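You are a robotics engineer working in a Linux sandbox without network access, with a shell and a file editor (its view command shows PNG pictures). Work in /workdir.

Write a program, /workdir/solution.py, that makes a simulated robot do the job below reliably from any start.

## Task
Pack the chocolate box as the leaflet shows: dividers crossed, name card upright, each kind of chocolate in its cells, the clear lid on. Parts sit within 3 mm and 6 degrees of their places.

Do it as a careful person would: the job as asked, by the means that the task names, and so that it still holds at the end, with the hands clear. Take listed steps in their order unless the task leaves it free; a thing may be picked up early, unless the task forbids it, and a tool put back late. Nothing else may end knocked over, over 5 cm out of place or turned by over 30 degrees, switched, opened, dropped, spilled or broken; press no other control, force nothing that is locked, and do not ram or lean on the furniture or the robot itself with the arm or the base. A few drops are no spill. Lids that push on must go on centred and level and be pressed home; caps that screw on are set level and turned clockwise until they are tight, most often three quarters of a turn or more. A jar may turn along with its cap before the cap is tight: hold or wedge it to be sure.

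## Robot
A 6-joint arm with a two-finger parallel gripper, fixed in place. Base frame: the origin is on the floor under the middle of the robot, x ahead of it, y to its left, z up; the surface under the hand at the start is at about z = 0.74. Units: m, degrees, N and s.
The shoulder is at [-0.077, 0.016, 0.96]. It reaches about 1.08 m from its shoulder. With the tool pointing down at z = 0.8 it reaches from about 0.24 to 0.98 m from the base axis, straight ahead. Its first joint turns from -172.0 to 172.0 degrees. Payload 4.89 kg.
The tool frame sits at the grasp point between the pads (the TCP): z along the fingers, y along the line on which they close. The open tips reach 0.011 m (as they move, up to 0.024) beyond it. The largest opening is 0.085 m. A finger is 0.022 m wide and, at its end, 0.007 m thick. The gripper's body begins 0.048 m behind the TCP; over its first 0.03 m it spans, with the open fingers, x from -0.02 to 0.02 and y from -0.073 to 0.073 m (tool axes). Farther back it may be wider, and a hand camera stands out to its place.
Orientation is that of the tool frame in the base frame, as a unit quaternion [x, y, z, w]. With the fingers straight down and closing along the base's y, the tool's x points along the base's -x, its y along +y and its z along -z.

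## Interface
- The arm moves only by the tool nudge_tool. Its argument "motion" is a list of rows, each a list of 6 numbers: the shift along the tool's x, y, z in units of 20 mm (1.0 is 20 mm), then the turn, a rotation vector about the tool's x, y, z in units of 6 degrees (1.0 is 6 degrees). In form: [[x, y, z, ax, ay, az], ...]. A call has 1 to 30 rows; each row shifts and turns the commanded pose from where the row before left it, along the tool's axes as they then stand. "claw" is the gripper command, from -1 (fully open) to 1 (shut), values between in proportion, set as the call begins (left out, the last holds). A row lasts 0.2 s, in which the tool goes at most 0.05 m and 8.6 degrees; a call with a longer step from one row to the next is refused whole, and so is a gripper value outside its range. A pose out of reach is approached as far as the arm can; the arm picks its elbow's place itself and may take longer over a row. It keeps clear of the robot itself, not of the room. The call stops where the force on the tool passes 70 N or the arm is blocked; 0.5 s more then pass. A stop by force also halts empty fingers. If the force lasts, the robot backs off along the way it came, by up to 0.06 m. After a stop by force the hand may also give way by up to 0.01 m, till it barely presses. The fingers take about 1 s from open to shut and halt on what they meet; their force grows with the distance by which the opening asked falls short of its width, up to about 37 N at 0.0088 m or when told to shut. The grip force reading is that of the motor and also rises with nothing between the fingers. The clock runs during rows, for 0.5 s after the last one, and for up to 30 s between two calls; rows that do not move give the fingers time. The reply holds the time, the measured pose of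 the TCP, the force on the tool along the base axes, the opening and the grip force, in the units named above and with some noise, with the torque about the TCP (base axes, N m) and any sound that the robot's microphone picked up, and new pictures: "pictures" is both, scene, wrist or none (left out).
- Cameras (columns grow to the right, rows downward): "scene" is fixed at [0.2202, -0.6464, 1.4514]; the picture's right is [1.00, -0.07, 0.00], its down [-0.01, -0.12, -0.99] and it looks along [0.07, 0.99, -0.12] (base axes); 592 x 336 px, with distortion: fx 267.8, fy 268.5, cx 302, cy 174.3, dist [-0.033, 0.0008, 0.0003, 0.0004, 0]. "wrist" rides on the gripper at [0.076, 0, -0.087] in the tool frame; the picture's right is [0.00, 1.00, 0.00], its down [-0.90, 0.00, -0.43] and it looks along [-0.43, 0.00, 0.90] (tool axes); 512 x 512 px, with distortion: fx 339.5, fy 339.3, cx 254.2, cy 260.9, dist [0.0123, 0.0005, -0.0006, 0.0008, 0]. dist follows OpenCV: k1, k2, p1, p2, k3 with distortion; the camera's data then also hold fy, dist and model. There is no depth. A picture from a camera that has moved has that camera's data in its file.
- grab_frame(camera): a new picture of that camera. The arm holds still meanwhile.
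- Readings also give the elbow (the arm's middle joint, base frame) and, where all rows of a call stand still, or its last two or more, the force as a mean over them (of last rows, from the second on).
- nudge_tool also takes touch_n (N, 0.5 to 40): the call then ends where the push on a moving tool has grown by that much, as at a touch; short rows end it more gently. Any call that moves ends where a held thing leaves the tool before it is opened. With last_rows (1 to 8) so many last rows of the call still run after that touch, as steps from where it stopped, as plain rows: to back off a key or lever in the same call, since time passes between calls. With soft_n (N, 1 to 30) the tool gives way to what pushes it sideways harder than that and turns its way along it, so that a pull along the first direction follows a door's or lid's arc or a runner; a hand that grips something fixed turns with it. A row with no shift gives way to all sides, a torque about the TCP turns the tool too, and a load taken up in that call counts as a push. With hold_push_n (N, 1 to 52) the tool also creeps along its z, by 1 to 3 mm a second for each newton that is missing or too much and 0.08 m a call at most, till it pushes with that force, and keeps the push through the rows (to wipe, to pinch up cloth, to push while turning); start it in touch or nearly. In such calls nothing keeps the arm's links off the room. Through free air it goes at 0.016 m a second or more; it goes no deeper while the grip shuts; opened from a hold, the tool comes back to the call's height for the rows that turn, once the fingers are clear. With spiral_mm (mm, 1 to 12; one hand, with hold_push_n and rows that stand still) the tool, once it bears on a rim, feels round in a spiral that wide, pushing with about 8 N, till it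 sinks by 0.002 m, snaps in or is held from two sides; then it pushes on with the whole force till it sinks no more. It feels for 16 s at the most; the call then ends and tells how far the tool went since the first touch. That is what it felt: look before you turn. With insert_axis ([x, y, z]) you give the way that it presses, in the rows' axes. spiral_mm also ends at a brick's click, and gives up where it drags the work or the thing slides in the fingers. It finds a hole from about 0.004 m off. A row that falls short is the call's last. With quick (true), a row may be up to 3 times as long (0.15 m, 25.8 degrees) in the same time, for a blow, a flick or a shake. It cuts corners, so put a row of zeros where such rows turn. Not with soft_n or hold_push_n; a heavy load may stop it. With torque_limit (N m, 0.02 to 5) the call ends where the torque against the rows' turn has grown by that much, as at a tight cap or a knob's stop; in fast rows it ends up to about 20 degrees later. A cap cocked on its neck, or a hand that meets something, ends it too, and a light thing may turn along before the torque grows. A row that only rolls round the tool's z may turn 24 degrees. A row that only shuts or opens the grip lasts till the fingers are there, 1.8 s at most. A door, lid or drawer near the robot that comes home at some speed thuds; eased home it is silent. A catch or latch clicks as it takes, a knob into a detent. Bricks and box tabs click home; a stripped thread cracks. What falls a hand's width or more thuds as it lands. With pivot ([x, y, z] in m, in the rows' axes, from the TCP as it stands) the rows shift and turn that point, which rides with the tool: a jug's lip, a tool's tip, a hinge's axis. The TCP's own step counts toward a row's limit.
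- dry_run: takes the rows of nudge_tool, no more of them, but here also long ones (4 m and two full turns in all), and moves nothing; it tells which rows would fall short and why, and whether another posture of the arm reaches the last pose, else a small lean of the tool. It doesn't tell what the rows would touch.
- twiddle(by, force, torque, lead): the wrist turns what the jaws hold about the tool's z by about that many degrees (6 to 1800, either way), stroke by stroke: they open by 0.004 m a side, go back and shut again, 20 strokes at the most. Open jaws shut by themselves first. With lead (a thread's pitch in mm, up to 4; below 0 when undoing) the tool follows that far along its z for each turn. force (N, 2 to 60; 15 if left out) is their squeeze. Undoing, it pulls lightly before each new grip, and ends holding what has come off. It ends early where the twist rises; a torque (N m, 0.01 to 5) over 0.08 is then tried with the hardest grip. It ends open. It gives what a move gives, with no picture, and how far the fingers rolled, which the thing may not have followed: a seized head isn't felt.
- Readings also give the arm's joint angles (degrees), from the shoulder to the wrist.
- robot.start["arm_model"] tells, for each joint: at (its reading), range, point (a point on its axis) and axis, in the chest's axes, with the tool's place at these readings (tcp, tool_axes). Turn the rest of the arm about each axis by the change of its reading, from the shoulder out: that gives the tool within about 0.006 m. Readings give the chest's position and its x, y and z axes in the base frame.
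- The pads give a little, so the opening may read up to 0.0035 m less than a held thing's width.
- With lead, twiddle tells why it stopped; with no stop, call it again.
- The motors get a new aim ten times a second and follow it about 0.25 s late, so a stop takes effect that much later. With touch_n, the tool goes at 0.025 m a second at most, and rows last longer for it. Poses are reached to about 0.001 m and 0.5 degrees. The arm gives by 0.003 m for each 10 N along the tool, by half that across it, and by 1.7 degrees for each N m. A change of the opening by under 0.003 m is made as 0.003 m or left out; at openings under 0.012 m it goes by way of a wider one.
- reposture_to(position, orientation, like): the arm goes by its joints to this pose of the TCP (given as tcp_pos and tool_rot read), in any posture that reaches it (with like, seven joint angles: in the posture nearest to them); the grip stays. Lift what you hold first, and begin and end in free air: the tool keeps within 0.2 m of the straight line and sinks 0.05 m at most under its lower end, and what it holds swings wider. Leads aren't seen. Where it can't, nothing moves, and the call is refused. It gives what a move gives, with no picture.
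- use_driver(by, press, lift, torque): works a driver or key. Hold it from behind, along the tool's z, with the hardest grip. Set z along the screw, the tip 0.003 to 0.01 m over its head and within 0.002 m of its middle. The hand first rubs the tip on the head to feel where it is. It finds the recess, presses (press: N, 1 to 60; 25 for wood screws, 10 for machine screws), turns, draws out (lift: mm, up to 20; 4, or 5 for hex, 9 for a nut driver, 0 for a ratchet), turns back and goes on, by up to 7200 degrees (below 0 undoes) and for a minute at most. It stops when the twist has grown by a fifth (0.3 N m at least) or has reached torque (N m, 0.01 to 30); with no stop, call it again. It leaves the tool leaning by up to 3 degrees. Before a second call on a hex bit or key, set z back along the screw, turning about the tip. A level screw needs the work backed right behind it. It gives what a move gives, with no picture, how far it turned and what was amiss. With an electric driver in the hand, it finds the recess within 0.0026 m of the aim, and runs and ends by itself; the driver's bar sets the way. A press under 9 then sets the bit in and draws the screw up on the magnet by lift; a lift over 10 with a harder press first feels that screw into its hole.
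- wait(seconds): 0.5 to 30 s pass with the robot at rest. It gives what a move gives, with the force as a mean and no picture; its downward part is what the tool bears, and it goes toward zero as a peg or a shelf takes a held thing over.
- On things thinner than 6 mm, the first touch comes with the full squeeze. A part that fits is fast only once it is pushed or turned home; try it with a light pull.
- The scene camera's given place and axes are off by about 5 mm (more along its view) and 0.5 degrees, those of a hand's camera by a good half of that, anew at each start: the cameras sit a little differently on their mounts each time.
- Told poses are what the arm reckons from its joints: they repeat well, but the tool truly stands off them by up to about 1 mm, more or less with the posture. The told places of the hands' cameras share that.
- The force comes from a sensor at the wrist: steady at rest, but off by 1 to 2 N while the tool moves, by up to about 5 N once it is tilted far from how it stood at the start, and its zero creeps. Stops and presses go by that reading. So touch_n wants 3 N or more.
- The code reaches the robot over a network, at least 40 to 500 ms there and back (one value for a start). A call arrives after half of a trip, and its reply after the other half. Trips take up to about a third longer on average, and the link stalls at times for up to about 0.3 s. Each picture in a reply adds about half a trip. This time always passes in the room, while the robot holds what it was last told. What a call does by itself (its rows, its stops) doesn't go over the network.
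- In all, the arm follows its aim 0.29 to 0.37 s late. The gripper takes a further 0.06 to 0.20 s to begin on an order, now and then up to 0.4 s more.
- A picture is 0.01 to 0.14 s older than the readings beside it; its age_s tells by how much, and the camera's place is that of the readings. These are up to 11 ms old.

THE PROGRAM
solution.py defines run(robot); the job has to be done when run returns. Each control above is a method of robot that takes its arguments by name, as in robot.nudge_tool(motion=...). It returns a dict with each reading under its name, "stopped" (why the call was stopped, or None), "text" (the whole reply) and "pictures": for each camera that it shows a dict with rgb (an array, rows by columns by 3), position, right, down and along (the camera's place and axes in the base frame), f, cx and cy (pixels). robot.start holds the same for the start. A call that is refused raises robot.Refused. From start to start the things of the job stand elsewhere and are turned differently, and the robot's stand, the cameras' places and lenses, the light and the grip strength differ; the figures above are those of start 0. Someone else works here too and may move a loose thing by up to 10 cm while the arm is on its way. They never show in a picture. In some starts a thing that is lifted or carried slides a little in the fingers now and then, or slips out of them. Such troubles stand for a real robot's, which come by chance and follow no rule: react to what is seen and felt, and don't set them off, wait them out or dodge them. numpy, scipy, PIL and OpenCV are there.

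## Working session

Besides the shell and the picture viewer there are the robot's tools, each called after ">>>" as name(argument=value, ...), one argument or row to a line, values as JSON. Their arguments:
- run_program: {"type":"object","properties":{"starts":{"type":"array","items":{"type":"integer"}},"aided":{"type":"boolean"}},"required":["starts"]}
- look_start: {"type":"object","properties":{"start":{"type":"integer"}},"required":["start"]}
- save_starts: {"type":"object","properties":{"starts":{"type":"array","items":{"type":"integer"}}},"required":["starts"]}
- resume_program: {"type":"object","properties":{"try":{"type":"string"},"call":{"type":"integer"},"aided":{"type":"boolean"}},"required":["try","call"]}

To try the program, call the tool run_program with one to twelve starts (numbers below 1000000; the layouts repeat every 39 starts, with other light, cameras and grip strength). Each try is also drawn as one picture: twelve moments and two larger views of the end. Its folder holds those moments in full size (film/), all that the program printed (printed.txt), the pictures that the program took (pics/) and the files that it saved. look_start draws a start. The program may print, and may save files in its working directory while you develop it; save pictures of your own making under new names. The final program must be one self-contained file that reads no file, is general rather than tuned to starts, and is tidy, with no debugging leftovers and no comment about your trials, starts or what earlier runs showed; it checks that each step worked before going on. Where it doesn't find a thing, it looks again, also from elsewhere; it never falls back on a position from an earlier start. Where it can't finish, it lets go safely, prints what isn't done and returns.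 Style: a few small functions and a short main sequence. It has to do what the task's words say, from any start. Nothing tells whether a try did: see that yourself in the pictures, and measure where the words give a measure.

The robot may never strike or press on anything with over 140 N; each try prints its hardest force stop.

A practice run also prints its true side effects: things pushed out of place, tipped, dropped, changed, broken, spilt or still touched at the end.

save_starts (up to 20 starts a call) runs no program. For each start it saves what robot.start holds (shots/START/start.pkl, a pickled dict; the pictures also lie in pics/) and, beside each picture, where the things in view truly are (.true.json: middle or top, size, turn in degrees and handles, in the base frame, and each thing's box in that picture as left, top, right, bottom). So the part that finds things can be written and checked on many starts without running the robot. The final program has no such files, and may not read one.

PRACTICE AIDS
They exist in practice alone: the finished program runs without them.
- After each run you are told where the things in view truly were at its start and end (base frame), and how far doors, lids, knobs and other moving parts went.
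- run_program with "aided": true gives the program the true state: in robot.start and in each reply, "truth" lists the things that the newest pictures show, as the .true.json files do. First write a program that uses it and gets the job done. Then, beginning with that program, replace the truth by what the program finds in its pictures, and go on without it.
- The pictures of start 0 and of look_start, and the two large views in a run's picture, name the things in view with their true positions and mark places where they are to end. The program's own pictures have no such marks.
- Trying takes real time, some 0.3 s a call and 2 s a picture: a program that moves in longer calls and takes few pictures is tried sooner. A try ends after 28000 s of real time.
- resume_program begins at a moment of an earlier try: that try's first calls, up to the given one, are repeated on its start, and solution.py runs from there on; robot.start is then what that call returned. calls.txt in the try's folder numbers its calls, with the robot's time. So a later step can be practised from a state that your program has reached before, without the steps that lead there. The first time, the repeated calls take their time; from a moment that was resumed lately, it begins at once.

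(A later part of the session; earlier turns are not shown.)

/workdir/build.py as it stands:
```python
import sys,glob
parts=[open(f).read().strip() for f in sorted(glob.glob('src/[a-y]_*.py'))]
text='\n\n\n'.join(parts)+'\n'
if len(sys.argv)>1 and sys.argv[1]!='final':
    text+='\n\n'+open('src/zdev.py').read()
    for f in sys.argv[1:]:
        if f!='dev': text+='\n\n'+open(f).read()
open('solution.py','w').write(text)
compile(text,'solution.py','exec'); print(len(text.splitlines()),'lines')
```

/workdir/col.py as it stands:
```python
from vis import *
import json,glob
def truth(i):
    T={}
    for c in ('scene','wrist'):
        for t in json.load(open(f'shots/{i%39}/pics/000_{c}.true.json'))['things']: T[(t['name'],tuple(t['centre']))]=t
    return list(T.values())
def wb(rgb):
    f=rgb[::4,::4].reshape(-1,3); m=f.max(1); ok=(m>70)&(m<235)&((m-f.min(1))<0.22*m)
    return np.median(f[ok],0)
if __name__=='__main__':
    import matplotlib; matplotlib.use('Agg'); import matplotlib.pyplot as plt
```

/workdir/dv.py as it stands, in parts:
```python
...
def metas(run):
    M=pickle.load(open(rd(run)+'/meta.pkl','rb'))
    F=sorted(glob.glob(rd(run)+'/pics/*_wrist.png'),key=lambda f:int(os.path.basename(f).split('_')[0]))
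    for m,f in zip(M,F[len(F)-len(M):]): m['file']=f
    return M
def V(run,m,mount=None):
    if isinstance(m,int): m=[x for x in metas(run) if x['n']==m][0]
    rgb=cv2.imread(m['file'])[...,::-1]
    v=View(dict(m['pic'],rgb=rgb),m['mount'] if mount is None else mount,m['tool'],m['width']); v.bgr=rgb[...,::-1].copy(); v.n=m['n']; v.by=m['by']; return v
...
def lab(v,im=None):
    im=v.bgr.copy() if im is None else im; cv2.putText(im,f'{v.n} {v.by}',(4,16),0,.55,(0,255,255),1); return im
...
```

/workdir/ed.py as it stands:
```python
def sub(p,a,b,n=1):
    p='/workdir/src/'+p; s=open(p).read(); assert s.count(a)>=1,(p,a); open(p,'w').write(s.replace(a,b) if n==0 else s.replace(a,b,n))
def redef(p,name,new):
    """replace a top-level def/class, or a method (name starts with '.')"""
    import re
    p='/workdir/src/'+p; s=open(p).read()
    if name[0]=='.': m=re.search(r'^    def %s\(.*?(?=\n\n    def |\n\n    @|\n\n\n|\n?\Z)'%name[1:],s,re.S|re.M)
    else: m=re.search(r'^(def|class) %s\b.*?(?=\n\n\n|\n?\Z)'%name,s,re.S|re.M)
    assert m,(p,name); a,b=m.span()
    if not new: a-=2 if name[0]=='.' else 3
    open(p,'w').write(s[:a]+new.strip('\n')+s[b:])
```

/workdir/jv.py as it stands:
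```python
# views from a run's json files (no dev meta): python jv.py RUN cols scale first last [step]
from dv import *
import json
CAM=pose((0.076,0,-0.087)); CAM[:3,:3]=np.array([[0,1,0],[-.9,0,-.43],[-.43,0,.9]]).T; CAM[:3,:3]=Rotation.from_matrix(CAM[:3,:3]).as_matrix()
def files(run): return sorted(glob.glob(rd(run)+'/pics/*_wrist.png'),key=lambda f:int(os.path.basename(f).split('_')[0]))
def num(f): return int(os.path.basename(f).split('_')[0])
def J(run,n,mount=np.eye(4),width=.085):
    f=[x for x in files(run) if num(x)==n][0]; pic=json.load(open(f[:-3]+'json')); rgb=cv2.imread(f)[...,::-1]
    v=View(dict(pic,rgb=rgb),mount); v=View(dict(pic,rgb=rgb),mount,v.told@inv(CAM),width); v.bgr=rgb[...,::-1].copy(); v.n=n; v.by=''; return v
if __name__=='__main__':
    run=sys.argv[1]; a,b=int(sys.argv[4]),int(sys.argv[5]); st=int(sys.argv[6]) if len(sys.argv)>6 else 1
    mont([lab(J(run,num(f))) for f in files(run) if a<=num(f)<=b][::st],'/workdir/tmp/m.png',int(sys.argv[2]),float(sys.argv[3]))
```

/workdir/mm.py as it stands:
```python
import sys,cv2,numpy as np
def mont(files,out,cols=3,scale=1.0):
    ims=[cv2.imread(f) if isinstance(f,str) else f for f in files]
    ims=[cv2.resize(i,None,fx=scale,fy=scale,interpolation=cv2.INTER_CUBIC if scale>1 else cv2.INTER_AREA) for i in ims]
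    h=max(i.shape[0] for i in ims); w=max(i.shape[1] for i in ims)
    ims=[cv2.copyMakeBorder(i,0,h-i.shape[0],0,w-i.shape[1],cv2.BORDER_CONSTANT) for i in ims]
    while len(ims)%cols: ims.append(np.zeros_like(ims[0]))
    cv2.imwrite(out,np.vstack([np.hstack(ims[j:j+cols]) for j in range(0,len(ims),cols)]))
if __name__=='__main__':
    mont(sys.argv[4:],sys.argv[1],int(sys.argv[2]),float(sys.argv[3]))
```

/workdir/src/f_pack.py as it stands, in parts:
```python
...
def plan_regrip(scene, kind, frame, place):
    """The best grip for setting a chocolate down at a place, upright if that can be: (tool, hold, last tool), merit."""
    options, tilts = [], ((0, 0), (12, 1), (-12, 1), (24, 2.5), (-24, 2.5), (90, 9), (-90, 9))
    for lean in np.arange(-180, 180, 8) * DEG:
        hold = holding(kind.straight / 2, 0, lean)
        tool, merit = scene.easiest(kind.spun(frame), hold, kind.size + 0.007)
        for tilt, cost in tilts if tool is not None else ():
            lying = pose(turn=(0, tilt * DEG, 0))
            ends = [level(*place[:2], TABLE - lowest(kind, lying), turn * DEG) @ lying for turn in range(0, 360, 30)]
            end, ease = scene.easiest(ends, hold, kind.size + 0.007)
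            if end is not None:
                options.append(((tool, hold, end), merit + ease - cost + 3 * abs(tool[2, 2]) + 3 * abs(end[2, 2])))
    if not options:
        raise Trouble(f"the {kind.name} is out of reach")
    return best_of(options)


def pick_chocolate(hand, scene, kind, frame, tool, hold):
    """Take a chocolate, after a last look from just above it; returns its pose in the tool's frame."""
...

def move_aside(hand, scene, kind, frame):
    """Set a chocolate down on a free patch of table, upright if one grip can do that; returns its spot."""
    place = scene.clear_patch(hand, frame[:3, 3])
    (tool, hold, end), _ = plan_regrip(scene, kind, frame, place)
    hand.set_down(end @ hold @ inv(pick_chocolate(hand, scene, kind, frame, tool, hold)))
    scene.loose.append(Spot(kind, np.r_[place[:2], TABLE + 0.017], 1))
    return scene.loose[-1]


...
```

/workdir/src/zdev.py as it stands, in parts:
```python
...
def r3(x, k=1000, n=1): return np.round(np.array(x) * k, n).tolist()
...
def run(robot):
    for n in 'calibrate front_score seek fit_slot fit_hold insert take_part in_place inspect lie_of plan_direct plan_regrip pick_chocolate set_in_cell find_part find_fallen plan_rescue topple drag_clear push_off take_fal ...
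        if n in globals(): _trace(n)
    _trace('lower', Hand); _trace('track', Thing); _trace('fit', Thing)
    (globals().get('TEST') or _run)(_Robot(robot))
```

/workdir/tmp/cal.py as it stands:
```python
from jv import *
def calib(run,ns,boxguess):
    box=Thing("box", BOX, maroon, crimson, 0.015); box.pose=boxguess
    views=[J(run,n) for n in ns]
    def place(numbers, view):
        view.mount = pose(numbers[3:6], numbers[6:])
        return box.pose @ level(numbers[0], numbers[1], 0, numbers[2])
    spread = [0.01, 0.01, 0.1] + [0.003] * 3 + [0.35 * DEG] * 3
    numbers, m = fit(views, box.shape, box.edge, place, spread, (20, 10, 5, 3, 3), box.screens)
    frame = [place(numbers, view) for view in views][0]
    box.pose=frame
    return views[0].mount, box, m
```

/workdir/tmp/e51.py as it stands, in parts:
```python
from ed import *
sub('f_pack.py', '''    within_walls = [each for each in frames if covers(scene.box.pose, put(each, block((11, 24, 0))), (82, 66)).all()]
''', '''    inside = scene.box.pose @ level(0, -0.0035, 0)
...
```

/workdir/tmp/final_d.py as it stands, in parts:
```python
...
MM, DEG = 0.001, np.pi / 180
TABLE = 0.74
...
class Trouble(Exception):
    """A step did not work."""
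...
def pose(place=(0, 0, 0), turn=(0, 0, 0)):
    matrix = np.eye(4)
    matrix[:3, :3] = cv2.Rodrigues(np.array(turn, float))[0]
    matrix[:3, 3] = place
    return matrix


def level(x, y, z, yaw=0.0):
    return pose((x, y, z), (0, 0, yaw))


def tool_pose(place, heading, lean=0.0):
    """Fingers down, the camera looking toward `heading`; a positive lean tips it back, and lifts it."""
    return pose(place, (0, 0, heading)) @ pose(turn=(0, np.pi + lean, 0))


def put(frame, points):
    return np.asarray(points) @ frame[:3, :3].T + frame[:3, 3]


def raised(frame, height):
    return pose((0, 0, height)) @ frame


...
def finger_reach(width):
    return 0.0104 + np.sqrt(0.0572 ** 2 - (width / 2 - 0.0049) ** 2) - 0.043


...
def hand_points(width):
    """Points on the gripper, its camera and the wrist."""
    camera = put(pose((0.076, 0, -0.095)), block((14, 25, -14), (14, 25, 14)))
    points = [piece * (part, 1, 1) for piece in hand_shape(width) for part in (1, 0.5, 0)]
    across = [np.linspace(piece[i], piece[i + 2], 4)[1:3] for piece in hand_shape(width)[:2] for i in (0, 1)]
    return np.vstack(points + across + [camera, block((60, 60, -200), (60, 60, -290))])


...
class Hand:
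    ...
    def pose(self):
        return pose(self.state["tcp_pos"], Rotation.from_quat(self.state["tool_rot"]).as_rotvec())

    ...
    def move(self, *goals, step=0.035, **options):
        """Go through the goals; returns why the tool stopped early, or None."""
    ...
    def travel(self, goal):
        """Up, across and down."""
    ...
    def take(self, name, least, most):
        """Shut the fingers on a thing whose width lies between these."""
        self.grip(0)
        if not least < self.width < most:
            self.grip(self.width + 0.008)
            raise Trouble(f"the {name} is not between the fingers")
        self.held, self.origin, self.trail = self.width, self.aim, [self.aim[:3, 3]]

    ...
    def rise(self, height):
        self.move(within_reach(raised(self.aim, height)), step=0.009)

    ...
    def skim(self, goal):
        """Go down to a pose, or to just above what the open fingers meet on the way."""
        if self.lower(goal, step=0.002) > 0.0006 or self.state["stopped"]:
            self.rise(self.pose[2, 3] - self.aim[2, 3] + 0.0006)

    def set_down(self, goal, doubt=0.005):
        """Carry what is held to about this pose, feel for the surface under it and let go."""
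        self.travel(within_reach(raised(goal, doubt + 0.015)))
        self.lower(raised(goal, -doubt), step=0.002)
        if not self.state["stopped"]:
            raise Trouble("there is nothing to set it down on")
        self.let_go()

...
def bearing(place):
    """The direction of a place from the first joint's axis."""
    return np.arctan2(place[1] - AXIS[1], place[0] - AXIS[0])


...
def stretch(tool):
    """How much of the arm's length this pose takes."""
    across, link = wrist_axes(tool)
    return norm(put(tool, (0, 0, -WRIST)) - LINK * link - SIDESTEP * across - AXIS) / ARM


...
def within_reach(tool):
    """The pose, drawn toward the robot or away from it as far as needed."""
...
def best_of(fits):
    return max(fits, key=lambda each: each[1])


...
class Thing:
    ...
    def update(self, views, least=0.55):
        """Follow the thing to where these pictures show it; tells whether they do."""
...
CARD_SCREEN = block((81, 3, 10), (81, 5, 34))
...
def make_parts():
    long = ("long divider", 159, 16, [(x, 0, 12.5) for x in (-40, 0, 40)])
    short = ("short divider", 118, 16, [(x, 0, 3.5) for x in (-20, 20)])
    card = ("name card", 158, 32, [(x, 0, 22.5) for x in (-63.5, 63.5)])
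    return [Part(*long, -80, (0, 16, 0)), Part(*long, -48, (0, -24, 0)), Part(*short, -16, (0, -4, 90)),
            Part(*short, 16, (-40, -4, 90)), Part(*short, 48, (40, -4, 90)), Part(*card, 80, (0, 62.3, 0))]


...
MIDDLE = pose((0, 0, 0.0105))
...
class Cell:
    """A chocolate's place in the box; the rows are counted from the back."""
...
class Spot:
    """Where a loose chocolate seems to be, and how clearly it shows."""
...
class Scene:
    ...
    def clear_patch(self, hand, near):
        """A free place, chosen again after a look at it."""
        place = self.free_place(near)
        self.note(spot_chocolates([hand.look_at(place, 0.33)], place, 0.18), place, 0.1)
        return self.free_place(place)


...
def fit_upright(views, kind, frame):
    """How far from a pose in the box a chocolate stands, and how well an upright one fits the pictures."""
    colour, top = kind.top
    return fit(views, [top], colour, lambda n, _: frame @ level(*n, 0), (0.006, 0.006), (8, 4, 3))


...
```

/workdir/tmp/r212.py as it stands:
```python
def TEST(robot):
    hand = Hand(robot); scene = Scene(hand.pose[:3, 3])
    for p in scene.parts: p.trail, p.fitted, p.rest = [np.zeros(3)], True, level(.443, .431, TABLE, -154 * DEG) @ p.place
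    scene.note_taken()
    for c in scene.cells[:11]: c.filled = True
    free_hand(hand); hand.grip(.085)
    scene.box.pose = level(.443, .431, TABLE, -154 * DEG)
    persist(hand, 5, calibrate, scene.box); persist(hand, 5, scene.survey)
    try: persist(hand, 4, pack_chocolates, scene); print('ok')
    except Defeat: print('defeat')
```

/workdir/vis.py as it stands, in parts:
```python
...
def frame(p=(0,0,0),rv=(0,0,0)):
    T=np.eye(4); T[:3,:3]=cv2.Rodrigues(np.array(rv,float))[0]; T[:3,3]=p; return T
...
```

```bash
cd /workdir && export PYTHONPATH=$PYTHONPATH:.:tmp; cat > tmp/e53.py <<'EOF'
from ed import *
sub('f_pack.py','''"""The best grip for setting a chocolate down at a place, upright if that can be: (tool, hold, last tool), merit."""''',
 '''"""The best grip for setting a chocolate down at a place, upright if it can be: (tool, hold, last tool) or None."""''')
sub('f_pack.py','''    if not options:
        raise Trouble(f"the {kind.name} is out of reach")
    return best_of(options)
''','''    return best_of(options)[0] if options else None
''')
redef('f_pack.py','move_aside','''def draw_nearer(hand, kind, middle):
    """Pinch a chocolate at the arm's full stretch with the very fingertips, and set it down nearer; returns where."""
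    back = pose((0, 0, -0.004 - finger_reach(kind.size)))
    tool = min((tool_pose(middle, bearing(middle) + turn * DEG, -50 * DEG) @ back for turn in range(-20, 21, 4)),
               key=stretch)
    hand.grip(0.042)
    hand.travel(within_reach(raised(tool, 0.045)))
    hand.move(raised(tool, 0.025), step=0.005)
    hand.skim(tool)
    hand.take(kind.name, 0.018, 0.037)
    hand.rise(0.03)
    inward = pose(level(0, 0, 0, bearing(middle))[:3, 0] * -0.045)
    hand.set_down(inward @ tool)
    return put(inward, middle)


def move_aside(hand, scene, kind, frame):
    """Set a chocolate down on a free patch of table, upright if one grip can do that; returns its spot."""
    place = scene.clear_patch(hand, frame[:3, 3])
    grip = plan_regrip(scene, kind, frame, place)
    if grip is None:
        place = draw_nearer(hand, kind, put(frame, MIDDLE[:3, 3]))
    else:
        tool, hold, end = grip
        hand.set_down(end @ hold @ inv(pick_chocolate(hand, scene, kind, frame, tool, hold)))
    scene.loose.append(Spot(kind, np.r_[place[:2], TABLE + 0.017], 1))
    return scene.loose[-1]
''')
EOF
python tmp/e53.py; sed -i 's/fit_part move_aside/fit_part move_aside draw_nearer/' src/zdev.py; sed -e 's/level(.443, .431, TABLE, -154 \* DEG)/level(.412, .614, TABLE, 2 * DEG)/g' -e 's/cells\[:11\]/cells[:10]/' -e 's/persist(hand, 4, pack_chocolates, scene)/persist(hand, 3, pack_chocolates, scene)/' tmp/r212.py > tmp/r241.py; python build.py tmp/r241.py; cat runs/048_start241/pics/495_wrist.json | head -c 600; echo; sed -n '462,474p' runs/048_start241/calls.txt | tr '\n' ';'; python - <<'EOF'
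from dv import *
m=np.array([.8104,.791,TABLE+.0105]); back = pose((0, 0, -0.004 - finger_reach(.027)))
for lean in (48,50,52):
    T=[tool_pose(m,bearing(m)+t*DEG,-lean*DEG)@back for t in range(-20,21,4)]
    print(lean,[round(stretch(t),4) for t in T], r3(np.sort(put(T[5],hand_points(.042))[:,2])[[0,2,4,6,8,10]]-TABLE))
EOF
```

```text
1866 lines
{"position": [0.3666, 0.5348, 0.9899], "right": [-0.8693, 0.4942, -0.0001], "down": [0.4456, 0.7839, 0.4324], "along": [0.2139, 0.3758, -0.9017], "f": 339.5, "cx": 254.2, "cy": 260.9, "fy": 339.3, "dist": [0.0123, 0.0005, -0.0006, 0.0008, 0], "model": "radial", "age_s": 0.13}
462 998.6 s nudge_tool;463 1003.4 s nudge_tool;464 1004.7 s nudge_tool;465 1007.3 s nudge_tool;466 1008.6 s nudge_tool;467 1011.5 s nudge_tool;468 1012.8 s nudge_tool;469 1015.7 s nudge_tool;470 1017.0 s nudge_tool;471 1020.0 s nudge_tool;472 1021.4 s nudge_tool;473 1024.6 s nudge_tool;474 1025.9 s nudge_tool;48 [np.float64(1.0188), np.float64(1.0134), np.float64(1.0089), np.float64(1.0056), np.float64(1.0033), np.float64(1.0021), np.float64(1.002), np.float64(1.003), np.float64(1.005), np.float64(1.0081), np.float64(1.0123)] [6.1, 6.1, 6.1, 6.1, 10.2, 10.2]
50 [np.float64(1.0165), np.float64(1.0109), np.float64(1.0063), np.float64(1.0028), np.float64(1.0004), np.float64(0.9992), np.float64(0.9991), np.float64(1.0001), np.float64(1.0022), np.float64(1.0054), np.float64(1.0097)] [5.7, 5.7, 5.7, 5.7, 9.9, 9.9]
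52 [np.float64(1.0148), np.float64(1.009), np.float64(1.0042), np.float64(1.0006), np.float64(0.9981), np.float64(0.9969), np.float64(0.9968), np.float64(0.9978), np.float64(1.0), np.float64(1.0033), np.float64(1.0077)] [5.3, 5.3, 5.3, 5.3, 6.7, 9.7]
```

```bash
cd /workdir && export PYTHONPATH=$PYTHONPATH:.:tmp; python - <<'EOF'
from ed import *
sub('f_pack.py','''    back = pose((0, 0, -0.004 - finger_reach(kind.size)))
    tool = min((tool_pose(middle, bearing(middle) + turn * DEG, -50 * DEG) @ back for turn in range(-20, 21, 4)),
               key=stretch)
''','''    tool = tool_pose(middle, bearing(middle), -52 * DEG) @ pose((0, 0, -0.004 - finger_reach(kind.size)))
''')
EOF
python build.py tmp/r241.py
```

```text
1864 lines
```

>>> resume_program(
  try="048_start241",
  call=470,
)

```text
start 241: the program ran to its end; ended at 1305 s after 122 calls; force stops 0; side effects: none; picture: runs/049_start241/film.png
truly, at the start (base frame, m): chocolate box middle [0.412, 0.613, 0.751], turned 2.0 degrees; long divider middle [0.189, 0.526, 0.756], turned 5.0 degrees; long divider middle [0.186, 0.558, 0.756], turned 5.0 degrees; short divider middle [0.184, 0.59, 0.756], turned 5.0 degrees; short divider middle [0.181, 0.622, 0.756], turned 5.0 degrees; short divider middle [0.178, 0.654, 0.756], turned 5.0 degrees; name card middle [0.176, 0.685, 0.764], turned 5.0 degrees; dark chocolate middle [0.524, 0.361, 0.754], turned -136.0 degrees; dark chocolate middle [0.799, 0.536, 0.754], turned 31.0 degrees; dark chocolate middle [0.677, 0.745, 0.754], turned -157.0 degrees; dark chocolate middle [0.608, 0.714, 0.754], turned -30.0 degrees; milk chocolate middle [0.618, 0.537, 0.761], turned -157.0 degrees; milk chocolate middle [0.557,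 0.743, 0.751], turned -158.0 degrees; milk chocolate middle [0.538, 0.481, 0.751], turned 179.0 degrees; milk chocolate middle [0.456, 0.442, 0.751], turned -165.0 degrees; pink chocolate middle [0.693, 0.47, 0.752], turned 130.0 degrees
truly, at the end (base frame, m): chocolate box middle [0.412, 0.614, 0.751], turned 2.0 degrees; long divider middle [0.411, 0.63, 0.753], turned 2.0 degrees; long divider middle [0.413, 0.59, 0.753], turned 2.0 degrees; short divider middle [0.412, 0.61, 0.753], turned 92.0 degrees; short divider middle [0.373, 0.608, 0.753], turned 92.0 degrees; short divider middle [0.453, 0.612, 0.753], turned 92.0 degrees; name card middle [0.41, 0.676, 0.761], turned 2.0 degrees; dark chocolate middle [0.474, 0.572, 0.759], turned -166.0 degrees; dark chocolate middle [0.35, 0.648, 0.759], turned 79.0 degrees; dark chocolate middle [0.433, 0.611, 0.759], turned 157.0 degrees; dark chocolate middle [0.392, 0.61, 0.759], turned 16.0 degrees; milk chocolate middle [0.352, 0.608, 0.756], turned -88.0 degrees; milk chocolate middle [0.472, 0.612, 0.756], turned 93.0 degrees; milk chocolate middle [0.394, 0.569, 0.756], turned -87.0 degrees; milk chocolate middle [0.43, 0.65, 0.756], turned -87.0 degrees; pink chocolate middle [0.471, 0.652, 0.757], turned -169.0 degrees
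ok
```

```bash
cd /workdir && export PYTHONPATH=$PYTHONPATH:.:tmp; grep -v "^ fit(\|fit_upright\|^ seek\|^ track" runs/049_start241/dev.txt | sed 's/nudge_tool//' | cut -c1-220 | sed -n '/lie_of/,/set_in_cell/p' | head -48; python - <<'EOF'
from dv import *
M=metas('049_start241'); ns=[m['n'] for m in M]; print(ns)
k=[i for i,m in enumerate(M) if m['by']=='survey'][-1]
mont([lab(V('049_start241',m)) for m in M[k+1:k+13]],'/workdir/tmp/m.png',6,.55)
EOF
```

```text
 lie_of((., .), white chocolate, [0.8002, 0.7759, 0.757]) -> ([810.8, 789.0, 740.9] yaw -0.00 tilt 0.0, 1.1038) [0.1s]
 inspect(., ., .) -> [810.8, 789.0, 740.9] yaw -0.00 tilt 0.0 [0.4s]
 plan_direct(., ., [810.8, 789.0, 740.9] yaw -0.00 tilt 0.0) -> ((None, [0.0, 0.0, 36.9] yaw 180.00 tilt 180.0), -inf) [0.1s]
  look #37 by look_at t=1123.2
 plan_regrip(., white chocolate, [810.8, 789.0, 740.9] yaw -0.00 tilt 0.0, [0.6322, 0.3389, 0.74]) -> None [0.1s]
   #38  {'claw': 0.012} tcp [0.5932, 0.316, 0.9826] F [0.1, -0.3, -0.6] w 0.0425 g 0.0 STOP None []
   #42  {'touch_n': 4} tcp [0.7961, 0.7727, 0.7685] F [-0.5, -0.8, 0.4] w 0.0425 g 0.1 STOP None []
 lower(., [795.6, 773.0, 768.7] yaw -133.58 tilt 128.0) -> -0.0002 [0.0s]
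   #43  {'claw': 1.0} tcp [0.7961, 0.7727, 0.7687] F [-0.4, -0.8, 0.8] w 0.0255 g 31.5 STOP None []
   #47  {'touch_n': 4} tcp [0.7649, 0.74, 0.7686] F [-0.2, -0.8, 0.7] w 0.0255 g 31.4 STOP stopped in row 13: the force on the tool changed by as much as was asked; the commanded pose now lies on the row's line, as far a
 lower(., [764.6, 740.4, 763.7] yaw -133.58 tilt 128.0) -> 0.0049 [0.0s]
   #48  {'claw': 0.188} tcp [0.7649, 0.74, 0.7686] F [-0.2, -0.9, 0.4] w 0.0354 g 0.0 STOP None []
 draw_nearer(., white chocolate, [0.8108, 0.789, 0.7514]) -> [0.7798, 0.7564, 0.7514] [0.1s]
 move_aside(., ., white chocolate, [810.8, 789.0, 740.9] yaw -0.00 tilt 0.0) -> . [0.6s]
   #51  {'claw': -1.0} tcp [0.765, 0.74, 0.8034] F [0.7, -1.0, 0.1] w 0.0853 g 0.1 STOP None []
  look #54 by look_at t=1161.5
  look #56 by look_at t=1166.2
 lie_of((., .), white chocolate, [0.7698, 0.7464, 0.757]) -> ([779.9, 756.7, 740.4] yaw 0.00 tilt 0.0, 1.1667) [0.1s]
 inspect(., ., .) -> [779.9, 756.7, 740.4] yaw 0.00 tilt 0.0 [0.4s]
 plan_direct(., ., [779.9, 756.7, 740.4] yaw 0.00 tilt 0.0) -> ((None, [0.0, 0.0, 36.9] yaw 180.00 tilt 180.0), -inf) [0.2s]
  look #58 by look_at t=1173.0
 plan_regrip(., white chocolate, [779.9, 756.7, 740.4] yaw 0.00 tilt 0.0, [0.6322, 0.3389, 0.74]) -> ([769.8, 746.6, 769.9] yaw -135.00 tilt 144.0, [5.7, 0.0, 32.3] yaw 180.00 tilt 144.0, [619.8, 331.7, 769.5] yaw -150.0
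   #59  {'claw': 0.2} tcp [0.5936, 0.3167, 0.9827] F [-0.7, -0.9, -0.1] w 0.0343 g 0.0 STOP None []
  look #62 by pick_chocolate t=1183.7
   #64  {'touch_n': 4} tcp [0.7709, 0.7468, 0.7702] F [-0.3, -1.5, 0.3] w 0.0343 g 0.1 STOP None []
 lower(., [770.1, 746.8, 769.9] yaw -135.00 tilt 144.0) -> 0.0003 [0.0s]
   #65  {'claw': 1.0} tcp [0.7709, 0.7468, 0.7701] F [-0.3, -1.5, 0.5] w 0.0258 g 31.6 STOP None []
 pick_chocolate(., ., white chocolate, [779.9, 756.7, 740.4] yaw 0.00 tilt 0.0, [769.8, 746.6, 769.9] yaw -135.00 tilt 144.0, [5.7, 0.0, 32.3] yaw 180.00 tilt 144.0) -> [6.3, 0.0, 32.1] yaw 180.00 tilt 144.0 [0.1s]
   #69  {'touch_n': 4} tcp [0.6211, 0.3323, 0.7703] F [0.0, -1.4, 1.9] w 0.0258 g 31.6 STOP stopped in row 13: the force on the tool changed by as much as was asked; the commanded pose now lies on the row's line, as far 
 lower(., [620.2, 332.0, 764.7] yaw -150.00 tilt 144.0) -> 0.0056 [0.0s]
   #70  {'claw': 0.181} tcp [0.6211, 0.3323, 0.7703] F [0.1, -1.5, 0.8] w 0.0343 g 0.0 STOP None []
 move_aside(., ., white chocolate, [779.9, 756.7, 740.4] yaw 0.00 tilt 0.0) -> . [1.0s]
   #73  {'claw': -1.0} tcp [0.6203, 0.3322, 0.8053] F [-0.3, -0.5, -0.5] w 0.0853 g 0.1 STOP None []
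  look #76 by look_at t=1213.6
  look #78 by look_at t=1218.2
 lie_of((., .), white chocolate, [0.6302, 0.3349, 0.757]) -> ([632.3, 339.5, 740.5] yaw -0.00 tilt 0.0, 1.1921) [0.1s]
 inspect(., ., .) -> [632.3, 339.5, 740.5] yaw -0.00 tilt 0.0 [0.4s]
 plan_direct(., ., [632.3, 339.5, 740.5] yaw -0.00 tilt 0.0) -> (([632.3, 339.5, 777.4] yaw -165.00 tilt 180.0, [0.0, 0.0, 36.9] yaw 180.00 tilt 180.0), 6.9645) [0.3s]
   #79  {'claw': 0.2} tcp [0.6214, 0.3388, 0.82] F [-0.2, -1.1, 0.2] w 0.0337 g 0.1 STOP None []
  look #82 by pick_chocolate t=1225.8
   #84  {'touch_n': 4} tcp [0.6324, 0.3396, 0.7769] F [-0.2, -1.1, 0.3] w 0.0337 g 0.0 STOP None []
 lower(., [632.1, 339.6, 777.4] yaw -165.00 tilt 180.0) -> -0.0005 [0.0s]
   #85  {'claw': 1.0} tcp [0.6324, 0.3395, 0.777] F [-0.1, -1.1, 0.7] w 0.0258 g 31.7 STOP None []
 pick_chocolate(., ., white chocolate, [632.3, 339.5, 740.5] yaw -0.00 tilt 0.0, [632.3, 339.5, 777.4] yaw -165.00 tilt 180.0, [0.0, 0.0, 36.9] yaw 180.00 tilt 180.0) -> [0.3, 0.0, 36.5] yaw 180.00 tilt 180.0 [0.1s]
  look #89 by hover t=1239.8
   #91  {'touch_n': 4} tcp [0.4338, 0.5715, 0.787] F [-0.6, -1.0, -0.7] w 0.0258 g 31.6 STOP None []
 lower(., [433.8, 571.0, 787.6] yaw -87.71 tilt 180.0) -> -0.0006 [0.0s]
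   #92  {'claw': 0.275} tcp [0.4338, 0.5715, 0.787] F [-0.5, -1.2, -0.5] w 0.0303 g 0.0 STOP None []
[3, 5, 7, 9, 12, 15, 17, 19, 21, 23, 25, 27, 29, 31, 33, 35, 37, 54, 56, 58, 62, 76, 78, 82, 89, 98, 100, 102, 106, 113, 122]
```

View /workdir/tmp/m.png

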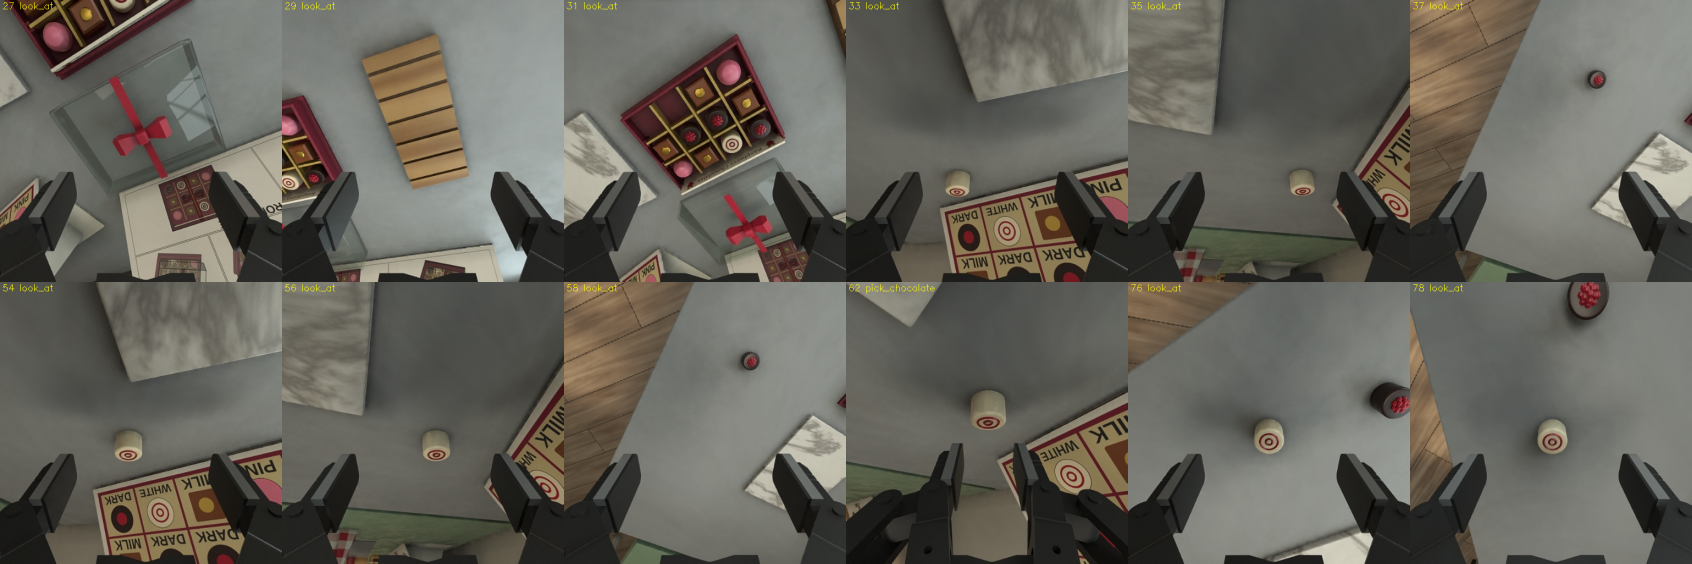

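```bash
cd /workdir && export PYTHONPATH=$PYTHONPATH:.:tmp; cat > tmp/q6.py <<'EOF'
import numpy as np
# start: yaw | box | long long | shorts | card | chocolates   (mm)
D='''223 5|425 612|424 629 427 589 425 609 386 606 466 612 421 674|406 606 362 642 488 573 445 610 443 650 366 603 409 568 486 613 483 653
224 96|327 597|312 595 352 599 332 597 336 558 328 637 266 591|329 617 364 660 333 578 297 534 325 658 337 538 290 614 372 581 285 654
225 -1|421 603|421 619 421 579 421 599 381 600 461 598 422 665|441 599 481 558 400 600 361 640 361 600 441 640 400 560 481 599 481 639
226 1|433 611|432 628 433 588 433 608 392 607 472 609 432 674|453 608 412 607 494 569 371 646 373 605 414 567 493 609 452 647 373 567
227 -3|283 602|283 618 281 578 283 598 242 600 322 596 286 664|340 554 225 641 303 595 262 598 342 594 260 558 304 636 223 601 344 634
228 1|318 619|318 635 318 595 319 616 278 615 358 616 317 681|258 655 339 615 380 576 299 614 258 614 299 575 378 615 338 655 258 574
229 -90|783 21|800 21 760 21 780 21 780 61 780 -19 845 21|780 1 818 81 740 -39 779 41 739 41 780 -39 819 1 779 81 739 81
230 -8|457 601|459 617 454 578 456 598 417 603 496 592 466 662|511 549 477 594 437 599 402 645 515 589 481 634 397 606 431 561 521 628
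231 0|421 605|422 622 422 582 422 602 382 602 462 602 421 667|361 641 481 561 402 601 442 601 402 561 482 602 442 641 362 601 362 562
232 5|316 608|315 624 319 585 317 605 277 601 357 608 311 670|380 570 297 603 254 639 336 607 301 562 377 610 334 646 258 599 373 650
233 0|369 603|370 619 370 579 369 599 330 599 410 600 368 665|349 599 389 599 429 559 310 639 429 600 349 559 310 599 389 639 430 639
234 -10|397 658|399 675 392 635 396 655 357 662 435 649 407 720|449 606 376 658 343 704 415 652 371 620 423 691 337 665 456 645 330 625
235 0|680 223|680 239 680 199 640 218 720 218 680 285|740 179 700 218 620 259 660 219 660 179 699 259 740 218 619 219 620 180 739 258
236 -179|337 617|337 601 337 641 337 622 377 622 297 621 339 555|317 618 277 659 358 621 399 583 319 580 356 659 278 619 398 621 279 580
237 -45|408 521|419 532 391 504 405 519 377 547 434 491 451 565|420 446 391 531 391 588 419 503 363 503 362 559 447 475 447 532 476 503
238 -90|708 31|724 30 684 30 705 30 705 70 705 -10 770 30|704 51 704 11 664 -29 744 91 704 -29 704 91 664 52 743 10 743 -29
239 -18|386 594|391 609 379 571 385 591 347 603 424 578 406 653|365 596 341 647 403 584 429 534 416 622 353 559 441 571 327 609 314 570
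240 5|328 603|327 619 331 580 329 600 290 597 369 603 324 665|309 598 266 635 391 564 348 601 268 595 346 641 389 604 312 558 386 643
242 0|261 600|261 617 261 577 261 597 221 597 301 597 261 663|242 597 281 597 321 557 201 637 321 596 281 636 202 597 241 557 322 637
243 1|326 596|326 612 327 572 326 592 286 591 367 593 324 658|387 553 346 592 264 629 306 592 265 590 344 632 306 552 385 594 266 551
245 -4|277 599|278 615 275 575 277 596 237 598 317 593 282 661|297 594 334 551 257 596 219 638 254 555 299 634 217 598 336 591 339 630
246 8|314 655|312 672 318 632 315 652 275 646 355 658 305 717|294 649 334 655 380 621 249 683 254 644 328 695 374 661 300 609 260 603
247 5|275 660|274 677 277 637 275 657 236 654 315 661 270 723|339 622 212 692 296 658 255 654 335 663 259 616 293 699 215 651 218 612'''
cells=np.array([(-60+40*c,36-40*r) for r in range(3) for c in range(4)]); parts=np.array([(0,16),(0,-24),(0,-4),(-40,-4),(40,-4),(0,62.3)])
A=[];B=[]
for l in D.splitlines():
    a,b,p,c=l.split('|'); s,y=a.split(); y=np.radians(float(y)); R=np.array([[np.cos(y),-np.sin(y)],[np.sin(y),np.cos(y)]]); o=np.array(b.split(),float)
    def res(t,ref):
        q=(np.array(t.split(),float).reshape(-1,2)-o)@R; return np.array([x-ref[np.linalg.norm(ref-x,axis=1).argmin()] for x in q])
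    rp,rc=res(p,parts),res(c,cells); A.append(rc);B.append(rp)
    print(s,'parts',rp.mean(0).round(1),'max %.1f'%np.linalg.norm(rp,axis=1).max(),'choc',rc.mean(0).round(1),'max %.1f'%np.linalg.norm(rc,axis=1).max())
A=np.vstack(A);B=np.vstack(B);print(A.mean(0),A.std(0),B.mean(0),B.std(0))
EOF
python tmp/q6.py
```

```text
223 parts [0.5 0.8] max 1.6 choc [0.4 0.1] max 1.6
224 parts [-0.2 -1. ] max 1.2 choc [0.2 0.1] max 1.4
225 parts [ 0. -0.] max 0.4 choc [-0.2  0.6] max 1.5
226 parts [-0.5  1. ] max 1.7 choc [-0.4  0.3] max 1.4
227 parts [-0.5 -0.1] max 0.9 choc [-0.4 -0.9] max 2.0
228 parts [0.1 0.3] max 1.4 choc [ 0.4 -0.1] max 1.2
229 parts [0.  0.8] max 1.0 choc [0.  0.2] max 1.0
230 parts [-0.   0.4] max 1.1 choc [-0.1  0. ] max 0.9
231 parts [0.8 0.8] max 1.4 choc [0.8 0.2] max 1.4
232 parts [0.7 0.4] max 1.3 choc [0.8 0.5] max 1.4
233 parts [0.5 0.1] max 1.4 choc [0.3 0.1] max 1.0
234 parts [-0.7  0.9] max 2.0 choc [-0.2  0.9] max 2.3
235 parts [ 0.  -0.5] max 1.0 choc [-0.3 -0.2] max 1.4
236 parts [-0.2 -0.4] max 1.0 choc [-0.9  0.9] max 2.7
237 parts [-0.4  0.1] max 1.2 choc [ 0.6 -0.8] max 1.8
238 parts [1.  0.5] max 1.4 choc [ 0.  -0.2] max 1.4
239 parts [0.4 0.3] max 1.2 choc [-0.5 -0.2] max 1.5
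240 parts [1.  0.6] max 2.1 choc [0.4 0.3] max 1.7
242 parts [0. 1.] max 1.0 choc [0.3 0.8] max 1.4
243 parts [ 0.1 -0.1] max 1.0 choc [-0.7 -0.2] max 2.4
245 parts [0.2 0.3] max 1.0 choc [-0.1 -0.4] max 1.5
246 parts [0.4 0.8] max 1.6 choc [-0.3  1. ] max 1.8
247 parts [0.2 1.1] max 1.6 choc [0.1 0.9] max 1.8
[0.00988114 0.16028894] [0.6908293  0.78653987] [0.15002133 0.35461285] [0.60009299 0.64951812]
```

```bash
cd /workdir && export PYTHONPATH=$PYTHONPATH:.:tmp; cat > tmp/q7.py <<'EOF'
from cal import *
for run,(x,y,yaw),(x2,y2,yaw2) in (('048_start236',(.337,.615,-178),(.337,.617,-179)),('048_start243',(.326,.596,1),(.326,.596,1)),('047_start234',(.394,.652,-10),(.397,.658,-10))):
    ns=[num(f) for f in files(run)]
    best=None
    for k in range(2,7):
        mount,box,m=calib(run,ns[k:k+4],level(x,y,TABLE,yaw*DEG))
        if best is None or m>best[2]: best=(mount,box,m,k)
    mount,box,m,k=best; print(run,k,m,P(mount))
    box.pose=level(x2,y2,TABLE,yaw2*DEG); card=make_parts()[-1]; box.screens=[put(card.place,CARD_SCREEN)]
    for n in ns[-11:-8]:
        v=J(run,n,mount); ok=box.update([v]); 
        if ok: print(n,P(box.pose),[ (r3(fit_upright([v],c.kind,box.pose@c.place)[0])) for c in [Cell(r,cc) for r in range(3) for cc in range(4)]])
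EOF
python tmp/q7.py
```

```text
048_start236 3 0.9972997299729973 [-1.2, -3.9, -4.6] yaw -0.04 tilt 0.3
593 [337.7, 616.8, 740.0] yaw -178.75 tilt 0.0 [[0.0, 0.0], [0.0, 0.0], [0.0, 0.0], [-1.9, 0.7], [0.0, 0.0], [0.0, 0.0], [0.1, 2.7], [-0.0, 1.1], [-0.5, -0.1], [1.1, 2.5], [0.0, 0.0], [1.1, -6.7]]
602 [337.8, 616.9, 740.0] yaw -178.65 tilt 0.0 [[-1.6, -0.6], [-0.4, 0.4], [-0.2, 0.4], [-0.8, -0.1], [-0.4, 0.2], [-1.5, 0.2], [0.3, 1.6], [-0.1, 0.4], [-1.2, -1.0], [0.1, 1.4], [0.2, 0.8], [0.3, 0.0]]
604 [337.8, 616.9, 740.0] yaw -178.65 tilt 0.0 [[-1.7, -0.8], [-0.3, 0.4], [-0.2, 0.4], [-0.8, -0.1], [-0.3, 0.3], [-1.6, 0.2], [0.3, 1.7], [-0.1, 0.4], [-1.2, -0.9], [0.1, 1.4], [0.2, 0.9], [0.2, -0.0]]
048_start243 5 0.9800936768149883 [-0.6, 2.5, 0.3] yaw -0.10 tilt 0.1
565 [325.3, 595.6, 740.0] yaw 1.18 tilt 0.0 [[0.0, 0.0], [-1.8, 0.8], [-1.3, 0.6], [-0.6, 1.6], [0.0, 0.0], [-0.8, 1.3], [-0.2, 0.1], [-1.9, 0.3], [0.0, 0.0], [-1.5, 0.4], [-1.3, 0.8], [1.7, -2.8]]
574 [325.1, 595.1, 740.0] yaw 1.18 tilt 0.0 [[-1.3, -0.9], [-1.5, 1.1], [-1.0, 0.9], [-0.2, 1.6], [-1.2, 0.3], [-0.3, 1.4], [0.1, 0.2], [-1.3, 1.0], [-1.0, 0.6], [-1.2, 0.5], [-0.9, 1.1], [0.9, 0.6]]
576 [325.1, 594.9, 740.0] yaw 1.17 tilt 0.0 [[-1.3, -0.7], [-1.4, 1.4], [-0.9, 1.0], [-0.2, 1.7], [-1.2, 0.4], [-0.3, 1.2], [0.2, 0.3], [-1.2, 1.2], [-1.1, 0.7], [-1.2, 0.6], [-0.9, 1.1], [0.9, 0.7]]
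047_start234 2 0.9970731707317073 [1.4, -5.3, 3.1] yaw -0.38 tilt 0.5
658 [397.2, 658.3, 740.0] yaw -9.51 tilt 0.0 [[0.0, 0.0], [-0.3, 0.3], [-0.6, -0.2], [-0.1, 2.0], [0.0, 0.0], [-0.5, 0.2], [-1.2, 0.6], [-0.6, 1.3], [-1.3, -0.1], [0.6, 1.4], [0.2, 0.8], [2.8, -2.4]]
667 [397.5, 658.9, 740.0] yaw -9.52 tilt 0.0 [[-0.5, 0.1], [-0.1, 0.4], [-0.4, 0.5], [-0.3, 1.8], [-0.9, 1.1], [-0.2, 0.2], [-0.7, 0.5], [-0.2, 0.9], [-0.8, -0.1], [0.8, 1.6], [0.5, 1.1], [0.3, 0.8]]
670 [397.5, 658.9, 740.0] yaw -9.51 tilt 0.0 [[-0.4, 0.2], [-0.1, 0.4], [-0.2, 0.5], [-0.3, 1.7], [-0.8, 1.1], [-0.4, 0.3], [-0.9, 0.5], [-0.2, 1.0], [-0.7, -0.1], [0.9, 1.6], [0.4, 1.1], [0.1, 0.8]]
```

```bash
cd /workdir && python build.py final && python tmp/lint.py | grep -v "unused \[\]"; awk 'length>120' solution.py; cp solution.py tmp/final_e.py
```

```text
1804 lines
unused top ['run']
long fit 30
long calibrate 24
191 functions
```

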